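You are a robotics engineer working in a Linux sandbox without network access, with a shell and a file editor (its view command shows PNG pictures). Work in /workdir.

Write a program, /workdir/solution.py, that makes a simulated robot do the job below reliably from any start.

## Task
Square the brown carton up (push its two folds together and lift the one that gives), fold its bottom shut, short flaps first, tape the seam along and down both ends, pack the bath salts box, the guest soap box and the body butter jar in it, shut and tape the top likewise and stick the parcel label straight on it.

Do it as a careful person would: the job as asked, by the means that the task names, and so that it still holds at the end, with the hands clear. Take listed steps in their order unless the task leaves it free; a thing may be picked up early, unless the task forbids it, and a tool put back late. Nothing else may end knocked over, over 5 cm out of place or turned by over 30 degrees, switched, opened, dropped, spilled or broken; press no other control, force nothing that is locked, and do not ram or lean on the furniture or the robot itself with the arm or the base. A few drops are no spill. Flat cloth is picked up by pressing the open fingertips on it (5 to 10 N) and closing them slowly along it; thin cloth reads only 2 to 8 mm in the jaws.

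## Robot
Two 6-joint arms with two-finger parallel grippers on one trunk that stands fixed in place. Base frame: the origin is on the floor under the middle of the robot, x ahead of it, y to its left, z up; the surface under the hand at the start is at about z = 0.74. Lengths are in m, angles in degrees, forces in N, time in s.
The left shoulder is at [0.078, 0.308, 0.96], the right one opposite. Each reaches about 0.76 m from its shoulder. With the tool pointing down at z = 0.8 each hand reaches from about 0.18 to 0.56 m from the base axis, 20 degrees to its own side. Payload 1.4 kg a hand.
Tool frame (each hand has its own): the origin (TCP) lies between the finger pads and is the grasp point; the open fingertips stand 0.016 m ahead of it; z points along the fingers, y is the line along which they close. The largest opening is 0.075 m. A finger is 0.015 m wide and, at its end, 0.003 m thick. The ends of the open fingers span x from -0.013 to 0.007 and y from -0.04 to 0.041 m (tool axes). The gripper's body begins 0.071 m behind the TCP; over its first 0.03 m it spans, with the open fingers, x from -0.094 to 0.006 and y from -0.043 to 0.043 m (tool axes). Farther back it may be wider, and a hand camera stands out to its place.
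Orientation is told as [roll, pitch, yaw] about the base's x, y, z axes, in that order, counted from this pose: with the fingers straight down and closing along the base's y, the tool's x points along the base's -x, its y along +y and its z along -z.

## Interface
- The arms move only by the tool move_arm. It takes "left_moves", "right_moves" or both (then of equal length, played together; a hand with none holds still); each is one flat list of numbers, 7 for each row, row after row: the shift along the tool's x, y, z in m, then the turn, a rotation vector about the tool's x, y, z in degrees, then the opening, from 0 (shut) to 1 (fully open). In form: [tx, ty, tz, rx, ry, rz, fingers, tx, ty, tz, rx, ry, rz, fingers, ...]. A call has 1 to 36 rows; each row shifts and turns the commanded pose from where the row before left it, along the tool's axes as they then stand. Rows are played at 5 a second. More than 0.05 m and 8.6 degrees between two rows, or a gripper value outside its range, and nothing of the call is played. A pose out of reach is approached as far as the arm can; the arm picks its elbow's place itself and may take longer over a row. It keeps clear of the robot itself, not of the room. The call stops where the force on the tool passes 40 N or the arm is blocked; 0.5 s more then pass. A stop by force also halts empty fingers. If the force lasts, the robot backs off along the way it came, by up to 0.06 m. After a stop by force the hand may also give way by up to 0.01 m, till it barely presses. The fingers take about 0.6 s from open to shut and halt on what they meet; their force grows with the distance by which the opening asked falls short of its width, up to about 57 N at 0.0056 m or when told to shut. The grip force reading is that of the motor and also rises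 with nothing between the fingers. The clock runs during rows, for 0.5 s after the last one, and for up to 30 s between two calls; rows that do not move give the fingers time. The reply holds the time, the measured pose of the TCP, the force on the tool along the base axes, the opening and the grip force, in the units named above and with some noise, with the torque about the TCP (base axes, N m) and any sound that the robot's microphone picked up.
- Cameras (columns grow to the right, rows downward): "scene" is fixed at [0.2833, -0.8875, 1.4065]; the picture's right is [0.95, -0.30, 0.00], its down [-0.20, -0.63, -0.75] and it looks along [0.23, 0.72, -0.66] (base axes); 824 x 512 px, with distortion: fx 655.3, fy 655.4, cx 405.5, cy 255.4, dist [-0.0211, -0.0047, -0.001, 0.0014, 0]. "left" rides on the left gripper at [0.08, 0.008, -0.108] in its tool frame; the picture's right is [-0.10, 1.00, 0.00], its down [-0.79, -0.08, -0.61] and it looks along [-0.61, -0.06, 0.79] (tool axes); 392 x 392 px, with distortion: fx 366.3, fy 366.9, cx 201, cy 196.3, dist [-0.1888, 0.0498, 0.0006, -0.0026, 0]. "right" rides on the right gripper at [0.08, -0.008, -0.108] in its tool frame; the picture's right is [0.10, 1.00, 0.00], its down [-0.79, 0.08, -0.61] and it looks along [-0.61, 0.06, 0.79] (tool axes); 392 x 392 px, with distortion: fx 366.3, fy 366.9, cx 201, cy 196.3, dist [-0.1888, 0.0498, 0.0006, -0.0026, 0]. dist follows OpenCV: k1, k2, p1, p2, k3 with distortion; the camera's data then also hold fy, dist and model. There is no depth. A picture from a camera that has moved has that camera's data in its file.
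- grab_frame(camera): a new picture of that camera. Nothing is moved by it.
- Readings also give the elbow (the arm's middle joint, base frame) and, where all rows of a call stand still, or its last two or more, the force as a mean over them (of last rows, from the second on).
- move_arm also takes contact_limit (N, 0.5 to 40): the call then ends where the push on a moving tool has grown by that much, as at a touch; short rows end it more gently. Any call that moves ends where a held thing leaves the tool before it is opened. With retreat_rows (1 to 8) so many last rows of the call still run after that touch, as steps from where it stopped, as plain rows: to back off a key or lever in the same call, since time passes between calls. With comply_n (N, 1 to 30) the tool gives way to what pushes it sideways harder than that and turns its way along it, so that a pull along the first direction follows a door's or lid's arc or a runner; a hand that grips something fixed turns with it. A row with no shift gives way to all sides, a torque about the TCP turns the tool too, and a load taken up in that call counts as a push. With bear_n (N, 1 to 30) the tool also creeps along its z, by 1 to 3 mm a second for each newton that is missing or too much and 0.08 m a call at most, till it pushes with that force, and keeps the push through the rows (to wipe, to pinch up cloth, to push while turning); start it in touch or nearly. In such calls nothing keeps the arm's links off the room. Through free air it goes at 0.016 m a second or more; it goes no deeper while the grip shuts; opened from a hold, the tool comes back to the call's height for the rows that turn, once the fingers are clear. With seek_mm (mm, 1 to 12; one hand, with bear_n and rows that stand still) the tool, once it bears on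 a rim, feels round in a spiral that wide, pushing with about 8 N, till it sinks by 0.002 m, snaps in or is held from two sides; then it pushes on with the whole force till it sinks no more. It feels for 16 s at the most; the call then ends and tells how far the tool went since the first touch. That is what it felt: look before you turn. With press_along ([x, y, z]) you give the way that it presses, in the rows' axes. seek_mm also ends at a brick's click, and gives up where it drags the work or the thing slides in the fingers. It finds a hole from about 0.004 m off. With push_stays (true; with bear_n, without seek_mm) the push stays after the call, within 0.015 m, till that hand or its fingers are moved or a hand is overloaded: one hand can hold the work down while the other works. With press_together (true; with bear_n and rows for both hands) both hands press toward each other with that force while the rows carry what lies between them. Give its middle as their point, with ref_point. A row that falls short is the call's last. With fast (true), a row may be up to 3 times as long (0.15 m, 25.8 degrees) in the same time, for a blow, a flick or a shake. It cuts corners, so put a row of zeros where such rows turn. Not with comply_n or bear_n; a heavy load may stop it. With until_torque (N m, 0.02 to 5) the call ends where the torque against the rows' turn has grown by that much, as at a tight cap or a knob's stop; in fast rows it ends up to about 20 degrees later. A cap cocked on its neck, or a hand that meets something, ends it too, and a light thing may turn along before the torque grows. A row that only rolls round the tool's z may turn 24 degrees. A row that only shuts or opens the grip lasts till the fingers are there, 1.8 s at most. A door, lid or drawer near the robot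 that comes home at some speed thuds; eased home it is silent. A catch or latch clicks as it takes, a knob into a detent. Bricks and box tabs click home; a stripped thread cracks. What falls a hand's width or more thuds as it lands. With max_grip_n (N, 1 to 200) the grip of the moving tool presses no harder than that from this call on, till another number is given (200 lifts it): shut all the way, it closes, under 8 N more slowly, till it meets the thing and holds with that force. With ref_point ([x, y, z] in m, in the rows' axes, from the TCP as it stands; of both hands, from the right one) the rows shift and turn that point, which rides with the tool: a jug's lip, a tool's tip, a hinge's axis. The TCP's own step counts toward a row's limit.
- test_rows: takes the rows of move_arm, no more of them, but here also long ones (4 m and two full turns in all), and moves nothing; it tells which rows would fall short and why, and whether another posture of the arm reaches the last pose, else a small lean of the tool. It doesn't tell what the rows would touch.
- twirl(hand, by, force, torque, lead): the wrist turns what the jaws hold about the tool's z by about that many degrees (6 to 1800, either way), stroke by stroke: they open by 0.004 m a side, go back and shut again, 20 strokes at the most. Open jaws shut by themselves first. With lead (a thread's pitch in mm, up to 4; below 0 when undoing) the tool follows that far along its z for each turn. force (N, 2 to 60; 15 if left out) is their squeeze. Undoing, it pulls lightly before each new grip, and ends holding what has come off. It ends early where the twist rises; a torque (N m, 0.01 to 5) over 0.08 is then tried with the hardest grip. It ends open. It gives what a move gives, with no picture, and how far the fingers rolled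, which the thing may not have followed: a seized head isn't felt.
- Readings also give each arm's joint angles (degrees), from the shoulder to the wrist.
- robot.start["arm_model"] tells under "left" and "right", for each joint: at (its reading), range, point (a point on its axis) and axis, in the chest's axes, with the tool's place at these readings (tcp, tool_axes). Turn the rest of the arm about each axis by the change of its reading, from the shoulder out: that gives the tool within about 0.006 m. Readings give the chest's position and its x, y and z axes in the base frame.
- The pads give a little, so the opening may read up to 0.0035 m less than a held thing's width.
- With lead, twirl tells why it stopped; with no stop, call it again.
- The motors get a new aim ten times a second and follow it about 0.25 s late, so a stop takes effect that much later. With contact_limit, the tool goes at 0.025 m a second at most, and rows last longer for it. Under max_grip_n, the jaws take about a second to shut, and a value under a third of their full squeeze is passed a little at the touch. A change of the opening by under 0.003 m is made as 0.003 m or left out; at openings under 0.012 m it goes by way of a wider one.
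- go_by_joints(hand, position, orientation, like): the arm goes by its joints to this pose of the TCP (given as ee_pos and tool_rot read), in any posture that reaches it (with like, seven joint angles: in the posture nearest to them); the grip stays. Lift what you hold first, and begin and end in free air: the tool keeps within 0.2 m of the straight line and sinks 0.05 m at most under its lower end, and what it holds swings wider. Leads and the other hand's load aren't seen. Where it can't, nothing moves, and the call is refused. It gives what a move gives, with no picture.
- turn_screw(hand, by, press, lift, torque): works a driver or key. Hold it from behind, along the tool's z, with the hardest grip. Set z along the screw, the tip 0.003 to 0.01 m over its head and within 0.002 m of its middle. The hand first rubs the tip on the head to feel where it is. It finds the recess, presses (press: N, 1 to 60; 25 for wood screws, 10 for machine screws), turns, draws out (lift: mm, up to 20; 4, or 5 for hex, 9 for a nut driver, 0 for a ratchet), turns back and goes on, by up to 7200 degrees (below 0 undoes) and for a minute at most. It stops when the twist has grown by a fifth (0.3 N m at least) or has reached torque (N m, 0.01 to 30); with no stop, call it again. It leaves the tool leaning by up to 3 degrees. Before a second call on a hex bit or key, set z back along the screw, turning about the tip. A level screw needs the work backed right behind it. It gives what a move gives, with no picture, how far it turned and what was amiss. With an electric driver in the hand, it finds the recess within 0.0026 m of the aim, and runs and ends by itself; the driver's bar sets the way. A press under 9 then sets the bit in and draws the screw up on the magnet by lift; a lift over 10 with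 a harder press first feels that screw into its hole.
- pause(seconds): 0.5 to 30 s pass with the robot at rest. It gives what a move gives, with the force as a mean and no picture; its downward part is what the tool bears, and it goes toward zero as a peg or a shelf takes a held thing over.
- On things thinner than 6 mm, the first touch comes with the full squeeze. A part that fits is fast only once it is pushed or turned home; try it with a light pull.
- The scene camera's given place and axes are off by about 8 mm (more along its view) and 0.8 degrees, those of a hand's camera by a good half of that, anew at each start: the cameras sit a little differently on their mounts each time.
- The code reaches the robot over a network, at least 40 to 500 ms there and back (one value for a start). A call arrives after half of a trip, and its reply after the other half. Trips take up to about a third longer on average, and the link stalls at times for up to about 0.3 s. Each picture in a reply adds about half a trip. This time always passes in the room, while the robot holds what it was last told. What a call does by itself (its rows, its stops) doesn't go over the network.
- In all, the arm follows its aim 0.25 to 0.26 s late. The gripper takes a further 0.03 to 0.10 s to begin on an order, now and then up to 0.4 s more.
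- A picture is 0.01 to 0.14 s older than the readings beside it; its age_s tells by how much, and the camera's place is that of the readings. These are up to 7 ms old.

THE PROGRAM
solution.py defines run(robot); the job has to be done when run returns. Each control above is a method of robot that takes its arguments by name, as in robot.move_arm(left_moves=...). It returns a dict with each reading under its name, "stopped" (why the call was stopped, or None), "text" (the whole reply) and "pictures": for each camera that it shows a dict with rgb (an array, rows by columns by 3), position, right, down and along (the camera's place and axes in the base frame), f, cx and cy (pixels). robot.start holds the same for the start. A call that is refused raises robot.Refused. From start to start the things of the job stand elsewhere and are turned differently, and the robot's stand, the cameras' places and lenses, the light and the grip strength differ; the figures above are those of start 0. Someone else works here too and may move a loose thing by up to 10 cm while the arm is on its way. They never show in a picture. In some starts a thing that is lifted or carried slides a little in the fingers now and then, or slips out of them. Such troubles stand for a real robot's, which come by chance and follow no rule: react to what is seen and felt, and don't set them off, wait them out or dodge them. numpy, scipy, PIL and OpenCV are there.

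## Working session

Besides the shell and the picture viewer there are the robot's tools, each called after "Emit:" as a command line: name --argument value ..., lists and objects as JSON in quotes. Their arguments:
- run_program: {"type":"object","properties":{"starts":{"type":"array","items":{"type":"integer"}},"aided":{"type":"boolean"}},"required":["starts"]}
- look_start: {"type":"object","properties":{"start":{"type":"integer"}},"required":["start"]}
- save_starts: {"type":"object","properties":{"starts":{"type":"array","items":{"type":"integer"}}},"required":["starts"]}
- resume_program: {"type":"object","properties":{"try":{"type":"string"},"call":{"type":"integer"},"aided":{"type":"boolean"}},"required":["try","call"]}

Start 0 reads:
time: 0.0
left_ee_pos: [0.2882, 0.4139, 0.9575]
left_tool_rot: [0.2, 0.7, 0.5]
left_wrist_force: [0.7, 0.5, -0.1]
left_torque: [0.02, 0.02, -0.04]
left_gripper_width: 0.075
left_grip_force: 0.0
left_joint angles: [-22.5, 5.8, 0.0, 103.7, 71.0, 90.4, -22.0]
left_elbow: [0.1028, 0.3181, 1.2231]
right_ee_pos: [0.315, -0.2411, 1.0146]
right_tool_rot: [-0.3, -0.4, 0.5]
right_wrist_force: [-0.9, -0.2, -1.1]
right_torque: [0.0, -0.04, -0.01]
right_gripper_width: 0.075
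right_grip_force: 0.1
right_joint angles: [11.4, 7.2, 0.0, 89.0, 83.5, 90.4, 10.9]
right_elbow: [0.1121, -0.2891, 1.2219]
chest position: [0.0, -0.0002, 0.9601]
chest axes: [[1.0, 0.0004, 0.0], [-0.0004, 1.0, 0.0], [0.0, 0.0, 1.0]]
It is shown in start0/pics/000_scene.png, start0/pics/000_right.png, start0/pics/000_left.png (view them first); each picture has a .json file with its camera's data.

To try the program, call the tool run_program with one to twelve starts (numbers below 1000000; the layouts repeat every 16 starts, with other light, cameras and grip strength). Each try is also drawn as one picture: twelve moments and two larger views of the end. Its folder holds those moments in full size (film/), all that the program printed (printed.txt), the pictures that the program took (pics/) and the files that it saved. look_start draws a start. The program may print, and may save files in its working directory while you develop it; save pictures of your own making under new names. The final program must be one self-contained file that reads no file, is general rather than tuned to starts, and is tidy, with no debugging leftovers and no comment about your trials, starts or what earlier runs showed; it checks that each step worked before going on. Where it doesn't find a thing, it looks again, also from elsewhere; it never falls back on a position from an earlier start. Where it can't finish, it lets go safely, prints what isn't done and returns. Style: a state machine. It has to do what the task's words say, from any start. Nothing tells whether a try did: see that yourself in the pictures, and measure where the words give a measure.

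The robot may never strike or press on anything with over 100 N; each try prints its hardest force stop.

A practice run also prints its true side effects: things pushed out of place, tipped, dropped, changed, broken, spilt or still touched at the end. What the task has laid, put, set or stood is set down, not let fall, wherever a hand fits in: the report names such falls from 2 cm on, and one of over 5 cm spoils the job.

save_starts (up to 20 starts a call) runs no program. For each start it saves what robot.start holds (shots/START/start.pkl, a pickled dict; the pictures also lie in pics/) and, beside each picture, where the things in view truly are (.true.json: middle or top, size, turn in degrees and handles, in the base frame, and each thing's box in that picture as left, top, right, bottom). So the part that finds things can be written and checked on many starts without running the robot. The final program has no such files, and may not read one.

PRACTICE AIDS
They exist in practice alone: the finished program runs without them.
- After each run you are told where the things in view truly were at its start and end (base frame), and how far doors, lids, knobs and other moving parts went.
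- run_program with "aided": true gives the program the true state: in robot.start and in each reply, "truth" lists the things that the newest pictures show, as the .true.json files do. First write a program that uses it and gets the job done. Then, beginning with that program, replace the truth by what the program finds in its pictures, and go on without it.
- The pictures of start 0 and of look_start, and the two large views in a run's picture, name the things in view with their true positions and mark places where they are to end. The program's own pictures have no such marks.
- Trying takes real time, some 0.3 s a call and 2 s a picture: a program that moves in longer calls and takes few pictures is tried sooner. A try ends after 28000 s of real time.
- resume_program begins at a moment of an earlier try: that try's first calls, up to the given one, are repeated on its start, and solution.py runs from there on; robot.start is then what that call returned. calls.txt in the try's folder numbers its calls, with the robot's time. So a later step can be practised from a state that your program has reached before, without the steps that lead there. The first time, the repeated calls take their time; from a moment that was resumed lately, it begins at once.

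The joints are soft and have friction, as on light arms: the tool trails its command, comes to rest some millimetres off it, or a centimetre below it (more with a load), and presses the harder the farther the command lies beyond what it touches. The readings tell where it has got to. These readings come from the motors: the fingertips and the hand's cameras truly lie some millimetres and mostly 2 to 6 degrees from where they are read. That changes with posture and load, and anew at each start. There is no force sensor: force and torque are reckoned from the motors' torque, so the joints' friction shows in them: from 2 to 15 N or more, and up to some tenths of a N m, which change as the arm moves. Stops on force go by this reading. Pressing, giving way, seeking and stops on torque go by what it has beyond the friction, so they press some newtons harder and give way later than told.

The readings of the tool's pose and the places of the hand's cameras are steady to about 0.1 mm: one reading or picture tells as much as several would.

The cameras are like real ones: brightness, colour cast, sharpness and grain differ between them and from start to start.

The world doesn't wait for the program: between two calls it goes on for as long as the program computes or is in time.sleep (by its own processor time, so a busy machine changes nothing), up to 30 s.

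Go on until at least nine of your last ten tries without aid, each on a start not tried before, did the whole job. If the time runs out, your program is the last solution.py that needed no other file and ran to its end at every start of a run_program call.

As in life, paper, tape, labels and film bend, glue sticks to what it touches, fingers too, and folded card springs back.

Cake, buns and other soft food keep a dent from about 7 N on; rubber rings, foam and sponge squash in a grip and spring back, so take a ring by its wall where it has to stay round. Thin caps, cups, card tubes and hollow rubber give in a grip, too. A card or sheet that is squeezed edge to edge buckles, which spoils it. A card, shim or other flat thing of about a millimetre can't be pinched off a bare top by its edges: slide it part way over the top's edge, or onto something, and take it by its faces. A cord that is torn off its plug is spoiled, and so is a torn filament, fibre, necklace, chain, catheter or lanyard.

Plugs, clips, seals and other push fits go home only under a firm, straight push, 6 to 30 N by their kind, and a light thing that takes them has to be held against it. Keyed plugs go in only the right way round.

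```bash
cd /workdir; ls -laR . | head -50; cat start0/pics/*.json; nproc; free -g; python3 -V
```

```text
.:
total 16
drwxr-xr-x  4 agent agent 4096 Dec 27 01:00 .
drwxr-xr-x 22 root  root  4096 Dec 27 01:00 ..
drwxr-xr-x  2 agent agent 4096 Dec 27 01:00 pics
drwxr-xr-x  3 agent agent 4096 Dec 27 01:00 start0

./pics:
total 8
drwxr-xr-x 2 agent agent 4096 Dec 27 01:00 .
drwxr-xr-x 4 agent agent 4096 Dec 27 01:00 ..

./start0:
total 12
drwxr-xr-x 3 agent agent 4096 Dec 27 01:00 .
drwxr-xr-x 4 agent agent 4096 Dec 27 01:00 ..
drwxr-xr-x 2 agent agent 4096 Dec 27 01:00 pics

./start0/pics:
total 1084
drwxr-xr-x 2 agent agent   4096 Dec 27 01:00 .
drwxr-xr-x 3 agent agent   4096 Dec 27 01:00 ..
-rw-r--r-- 1 agent agent    277 Jan  1  1970 000_left.json
-rw-r--r-- 1 agent agent 158338 Jan  1  1970 000_left.png
-rw-r--r-- 1 agent agent    278 Jan  1  1970 000_right.json
-rw-r--r-- 1 agent agent 218233 Jan  1  1970 000_right.png
-rw-r--r-- 1 agent agent    278 Jan  1  1970 000_scene.json
-rw-r--r-- 1 agent agent 705811 Jan  1  1970 000_scene.png
{"position": [0.2096, 0.4208, 1.0656], "right": [0.0905, 0.9959, 0.0033], "down": [0.7947, -0.0742, 0.6024], "along": [0.6002, -0.0519, -0.7981], "f": 366.3, "cx": 201.0, "cy": 196.3, "fy": 366.9, "dist": [-0.1888, 0.0498, 0.0006, -0.0026, 0], "model": "radial", "age_s": 0.02}{"position": [0.2351, -0.2489, 1.1221], "right": [-0.1045, 0.9946, -0.0048], "down": [0.7821, 0.085, 0.6174], "along": [0.6144, 0.0607, -0.7867], "f": 366.3, "cx": 201.0, "cy": 196.3, "fy": 366.9, "dist": [-0.1888, 0.0498, 0.0006, -0.0026, 0], "model": "radial", "age_s": 0.029}{"position": [0.2833, -0.8875, 1.4065], "right": [0.9539, -0.3002, 0.0], "down": [-0.1986, -0.6311, -0.7499], "along": [0.2251, 0.7153, -0.6616], "f": 655.3, "cx": 405.5, "cy": 255.4, "fy":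 655.4, "dist": [-0.0211, -0.0047, -0.001, 0.0014, 0], "model": "radial", "age_s": 0.017}2
               total        used        free      shared  buff/cache   available
Mem:               3           0           3           0           0           3
Swap:              0           0           0
Python 3.13.15
```

View /workdir/start0/pics/000_scene.png

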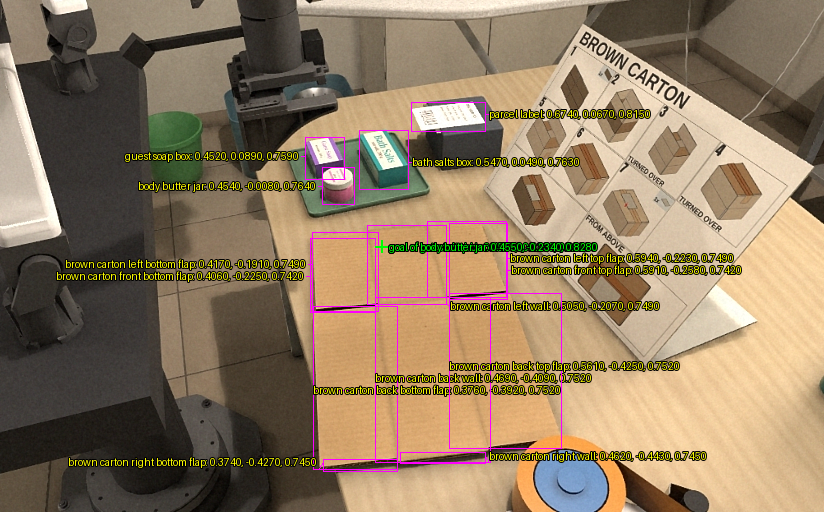

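View /workdir/start0/pics/000_right.png

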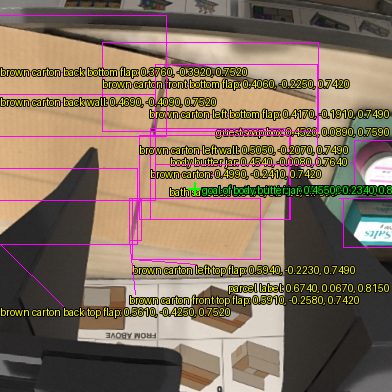

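View /workdir/start0/pics/000_left.png

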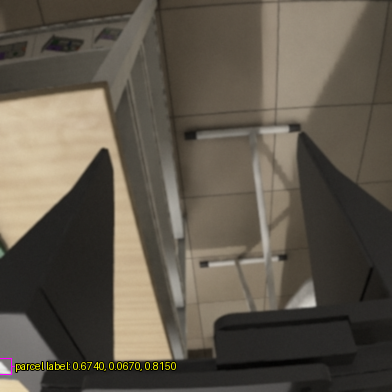

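Emit:
save_starts --starts '[0,1,2,3,4,5,6,7,8,9,10,11,12,13,14,15]'

```text
shots/0: start.pkl, pics/000_scene.true.json, pics/000_right.true.json, pics/000_left.true.json
shots/1: start.pkl, pics/000_scene.true.json, pics/000_right.true.json, pics/000_left.true.json
shots/2: start.pkl, pics/000_scene.true.json, pics/000_right.true.json, pics/000_left.true.json
shots/3: start.pkl, pics/000_scene.true.json, pics/000_right.true.json, pics/000_left.true.json
shots/4: start.pkl, pics/000_scene.true.json, pics/000_right.true.json, pics/000_left.true.json
shots/5: start.pkl, pics/000_scene.true.json, pics/000_right.true.json, pics/000_left.true.json
shots/6: start.pkl, pics/000_scene.true.json, pics/000_right.true.json, pics/000_left.true.json
shots/7: start.pkl, pics/000_scene.true.json, pics/000_right.true.json, pics/000_left.true.json
shots/8: start.pkl, pics/000_scene.true.json, pics/000_right.true.json, pics/000_left.true.json
shots/9: start.pkl, pics/000_scene.true.json, pics/000_right.true.json, pics/000_left.true.json
shots/10: start.pkl, pics/000_scene.true.json, pics/000_right.true.json, pics/000_left.true.json
shots/11: start.pkl, pics/000_scene.true.json, pics/000_right.true.json, pics/000_left.true.json
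shots/12: start.pkl, pics/000_scene.true.json, pics/000_right.true.json, pics/000_left.true.json
shots/13: start.pkl, pics/000_scene.true.json, pics/000_right.true.json, pics/000_left.true.json
shots/14: start.pkl, pics/000_scene.true.json, pics/000_right.true.json, pics/000_left.true.json
shots/15: start.pkl, pics/000_scene.true.json, pics/000_right.true.json, pics/000_left.true.json
```

```bash
cd /workdir; ls -R shots/0; cat shots/0/pics/000_scene.true.json; python3 -c "
import pickle
d=pickle.load(open('shots/0/start.pkl','rb'))
for k,v in d.items():
    if k=='pictures':
        for c,p in v.items(): print(c,{a:(b.shape if a=='rgb' else b) for a,b in p.items()})
    else: print(k,repr(v))
"; pip list 2>/dev/null
```

```text
shots/0:
pics
start.pkl

shots/0/pics:
000_left.json
000_left.png
000_left.true.json
000_right.json
000_right.png
000_right.true.json
000_scene.json
000_scene.png
000_scene.true.json
{"time_s": 0.0, "things": [{"name": "brown carton", "centre": [0.499, -0.241, 0.742], "size": [0.24, 0.101, 0.004], "yaw": -100.0, "tilt": 0, "foot_top_z": [0.74, 0.743]}, {"name": "bath salts box", "centre": [0.547, 0.049, 0.763], "size": [0.12, 0.052, 0.038], "yaw": -89.0, "tilt": 0, "foot_top_z": [0.744, 0.782], "box": [359, 130, 408, 189]}, {"name": "brown carton inside", "top": [0.455, -0.234, 0.828], "size": [0.228, 0.158], "yaw": -100.0}, {"name": "guest soap box", "centre": [0.452, 0.089, 0.759], "size": [0.078, 0.05, 0.03], "yaw": -89.0, "tilt": 0, "foot_top_z": [0.744, 0.774], "box": [305, 137, 344, 179]}, {"name": "body butter jar", "centre": [0.454, -0.008, 0.764], "size": [0.05, 0.05, 0.04], "yaw": -89.0, "tilt": 0, "foot_top_z": [0.744, 0.784], "box": [322, 167, 354, 204]}, {"name": "parcel label", "centre": [0.674, 0.067, 0.815], "size": [0.076, 0.114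, 0.0], "yaw": -96.0, "tilt": 0, "foot_top_z": [0.814, 0.816], "box": [411, 102, 485, 131]}, {"name": "brown carton front bottom flap", "centre": [0.406, -0.225, 0.742], "handles": [[0.379, -0.18, 0.742]], "moves": "turns", "axis": [0.18, 0.98, 0.0], "pivot": [0.449, -0.232, 0.742], "now": 0.0, "shut_open": [90.0, 0.0], "box": [310, 238, 375, 312]}, {"name": "brown carton left bottom flap", "centre": [0.417, -0.191, 0.749], "handles": [[0.377, -0.212, 0.75]], "moves": "turns", "axis": [-0.18, -0.98, 0.03], "pivot": [0.459, -0.199, 0.749], "now": 0.0, "shut_open": [90.0, 0.0], "box": [312, 232, 378, 311]}, {"name": "brown carton back bottom flap", "centre": [0.376, -0.392, 0.752], "handles": [[0.335, -0.424, 0.752]], "moves": "turns", "axis": [-0.18, -0.98, 0.0], "pivot": [0.419, -0.4, 0.752], "now": 0.0, "shut_open": [90.0, 0.0], "box": [313, 306, 397, 469]}, {"name": "brown carton left wall", "centre": [0.505, -0.207, 0.749], "moves": "turns", "axis": [-0.98, 0.18, 0.0], "pivot": [0.49, -0.291, 0.75], "now": 2.0, "shut_open": [90.0, 0.0], "box": [367, 225, 446, 304]}, {"name": "brown carton right bottom flap", "centre": [0.374, -0.427, 0.745], "handles": [[0.345, -0.394, 0.744]], "moves": "turns", "axis": [0.18, 0.98, -0.03], "pivot": [0.416, -0.435, 0.745], "now": -0.0, "shut_open": [90.0, 0.0], "box": [323, 459, 397, 471]}, {"name": "brown carton back wall", "centre": [0.469, -0.409, 0.752], "moves": "turns", "axis": [-0.98, 0.18, 0.0], "pivot": [0.447, -0.527, 0.75], "now": 178.0, "shut_open": [90.0, 0.0], "box": [375, 297, 490, 462]}, {"name": "brown carton right wall", "centre": [0.462, -0.443, 0.745], "moves": "turns", "axis": [-0.98, 0.18, 0.0], "pivot": [0.478, -0.36, 0.743], "now": 2.0, "shut_open": [90.0, 0.0], "box": [400, 452, 485, 463]}, {"name": "brown carton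 left top flap", "centre": [0.594, -0.223, 0.749], "handles": [[0.628, -0.229, 0.749]], "moves": "turns", "axis": [0.18, 0.98, -0.03], "pivot": [0.551, -0.215, 0.749], "now": 0.0, "shut_open": [90.0, 0.0], "box": [427, 221, 506, 297]}, {"name": "brown carton front top flap", "centre": [0.591, -0.258, 0.742], "handles": [[0.625, -0.264, 0.742]], "moves": "turns", "axis": [-0.18, -0.98, 0.0], "pivot": [0.549, -0.25, 0.742], "now": 0.0, "shut_open": [90.0, 0.0], "box": [449, 223, 507, 299]}, {"name": "brown carton back top flap", "centre": [0.561, -0.425, 0.752], "handles": [[0.595, -0.431, 0.752]], "moves": "turns", "axis": [0.18, 0.98, 0.0], "pivot": [0.519, -0.418, 0.752], "now": 0.0, "shut_open": [90.0, 0.0], "box": [449, 293, 561, 448]}]}stopped None
text 'time: 0.0\nleft_ee_pos: [0.2882, 0.4139, 0.9575]\nleft_tool_rot: [0.2, 0.7, 0.5]\nleft_wrist_force: [0.7, 0.5, -0.1]\nleft_torque: [0.02, 0.02, -0.04]\nleft_gripper_width: 0.075\nleft_grip_force: 0.0\nleft_joint angles: [-22.5, 5.8, 0.0, 103.7, 71.0, 90.4, -22.0]\nleft_elbow: [0.1028, 0.3181, 1.2231]\nright_ee_pos: [0.315, -0.2411, 1.0146]\nright_tool_rot: [-0.3, -0.4, 0.5]\nright_wrist_force: [-0.9, -0.2, -1.1]\nright_torque: [0.0, -0.04, -0.01]\nright_gripper_width: 0.075\nright_grip_force: 0.1\nright_joint angles: [11.4, 7.2, 0.0, 89.0, 83.5, 90.4, 10.9]\nright_elbow: [0.1121, -0.2891, 1.2219]\nchest position: [0.0, -0.0002, 0.9601]\nchest axes: [[1.0, 0.0004, 0.0], [-0.0004, 1.0, 0.0], [0.0, 0.0, 1.0]]'
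time 0.0
left_ee_pos [0.2882, 0.4139, 0.9575]
left_tool_rot [0.2, 0.7, 0.5]
left_wrist_force [0.7, 0.5, -0.1]
left_torque [0.02, 0.02, -0.04]
left_gripper_width 0.075
left_grip_force 0.0
left_joint angles [-22.5, 5.8, 0.0, 103.7, 71.0, 90.4, -22.0]
left_elbow [0.1028, 0.3181, 1.2231]
right_ee_pos [0.315, -0.2411, 1.0146]
right_tool_rot [-0.3, -0.4, 0.5]
right_wrist_force [-0.9, -0.2, -1.1]
right_torque [0.0, -0.04, -0.01]
right_gripper_width 0.075
right_grip_force 0.1
right_joint angles [11.4, 7.2, 0.0, 89.0, 83.5, 90.4, 10.9]
right_elbow [0.1121, -0.2891, 1.2219]
chest position [0.0, -0.0002, 0.9601]
chest axes [[1.0, 0.0004, 0.0], [-0.0004, 1.0, 0.0], [0.0, 0.0, 1.0]]
scene {'position': array([ 0.2833, -0.8875,  1.4065]), 'right': array([ 0.9539, -0.3002,  0.    ]), 'down': array([-0.1986, -0.6311, -0.7499]), 'along': array([ 0.2251,  0.7153, -0.6616]), 'f': 655.3, 'cx': 405.5, 'cy': 255.4, 'fy': 655.4, 'dist': array([-0.0211, -0.0047, -0.001 ,  0.0014,  0.    ]), 'model': 'radial', 'age_s': 0.017, 'rgb': (512, 824, 3)}
right {'position': array([ 0.2351, -0.2489,  1.1221]), 'right': array([-0.1045,  0.9946, -0.0048]), 'down': array([0.7821, 0.085 , 0.6174]), 'along': array([ 0.6144,  0.0607, -0.7867]), 'f': 366.3, 'cx': 201.0, 'cy': 196.3, 'fy': 366.9, 'dist': array([-0.1888,  0.0498,  0.0006, -0.0026,  0.    ]), 'model': 'radial', 'age_s': 0.029, 'rgb': (392, 392, 3)}
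left {'position': array([0.2096, 0.4208, 1.0656]), 'right': array([0.0905, 0.9959, 0.0033]), 'down': array([ 0.7947, -0.0742,  0.6024]), 'along': array([ 0.6002, -0.0519, -0.7981]), 'f': 366.3, 'cx': 201.0, 'cy': 196.3, 'fy': 366.9, 'dist': array([-0.1888,  0.0498,  0.0006, -0.0026,  0.    ]), 'model': 'radial', 'age_s': 0.02, 'rgb': (392, 392, 3)}
arm_model {'left': {'at': [-22.48, 5.82, 0.0, 103.69, 71.02, 90.43, -21.99], 'range': [[-148.0, 173.0], [-88.0, 118.0], [0.0, 0.0], [2.0, 175.0], [-88.0, 88.0], [2.0, 178.0], [-118.0, 118.0]], 'point': [[0.06, 0.3, -0.0409], [0.0785, 0.3076, 0.0], [0.0785, 0.3076, 0.0], [0.1032, 0.3179, 0.2626], [0.3351, 0.4138, 0.2374], [0.371, 0.4287, 0.163], [0.3341, 0.4137, 0.1281]], 'axis': [[0.0, 0.0, -1.0], [-0.3824, 0.924, 0.0], [0.0, 0.0, 0.0], [-0.3824, 0.924, 0.0], [-0.3824, 0.924, 0.0], [0.9239, 0.3824, -0.0094], [0.0115, -0.0034, 0.9999]], 'slides': [False, False, False, False, False, False, False], 'tcp': [0.2886, 0.4138, -0.0024], 'tool_axes': [[-0.9999, -0.0087, 0.0115], [-0.0087, 1.0, 0.0035], [-0.0115, 0.0034, -0.9999]]}, 'right': {'at': [11.42, 7.2, 0.0, 89.0, 83.45, 90.38, 10.9], 'range': [[-148.0, 173.0], [-88.0, 118.0], [0.0, 0.0], [2.0, 175.0], [-88.0, 88.0], [2.0, 178.0], [-118.0, 118.0]], 'point': [[0.06, -0.3, -0.0409], [0.0796, -0.296, 0.0], [0.0796, -0.296, 0.0], [0.112, -0.2895, 0.2619], [0.3571, -0.24, 0.2951], [0.3963, -0.2321, 0.2213], [0.3578, -0.2401, 0.1858]], 'axis': [[0.0, 0.0, 1.0], [-0.198, 0.9802, 0.0], [0.0, 0.0, 0.0], [-0.198, 0.9802, 0.0], [-0.198, 0.9802, 0.0], [-0.9802, -0.198, -0.006], [0.0072, -0.0054, -1.0]], 'slides': [False, False, False, False, False, False, False], 'tcp': [0.3148, -0.2412, 0.0545], 'tool_axes': [[-0.9999, -0.009, -0.0071], [-0.0089, 0.9999, -0.0055], [0.0072, -0.0054, -1.0]]}}
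```

View /workdir/shots/0/pics/000_scene.png

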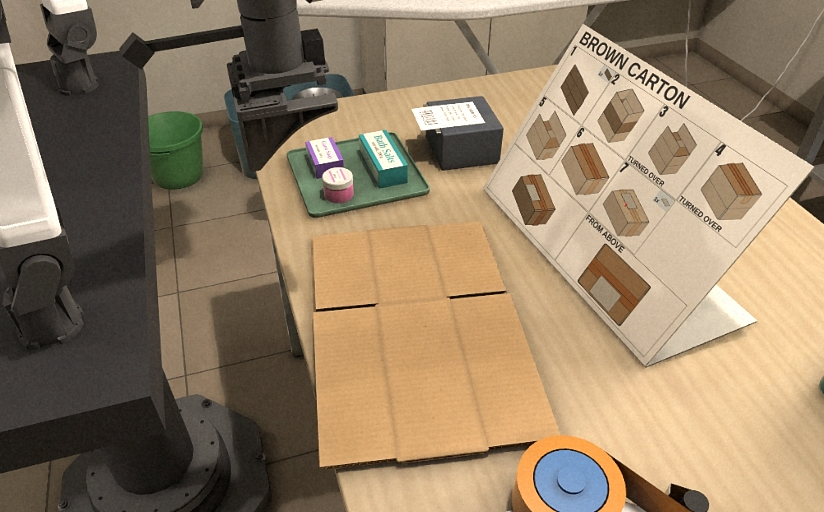

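```bash
cd /workdir; mkdir -p v; python3 -c "
from PIL import Image
im=Image.open('shots/0/pics/000_scene.png')
im.crop((480,10,824,370)).resize((1376,1440),Image.LANCZOS).save('v/board.png')
for k in range(2):
    M=Image.new('RGB',(824*2,512*4))
    for i in range(8):
        M.paste(Image.open(f'shots/{k*8+i}/pics/000_scene.png'),((i%2)*824,(i//2)*512))
    M.save(f'v/m{k}.png')
"
```

```text
(no output)
```

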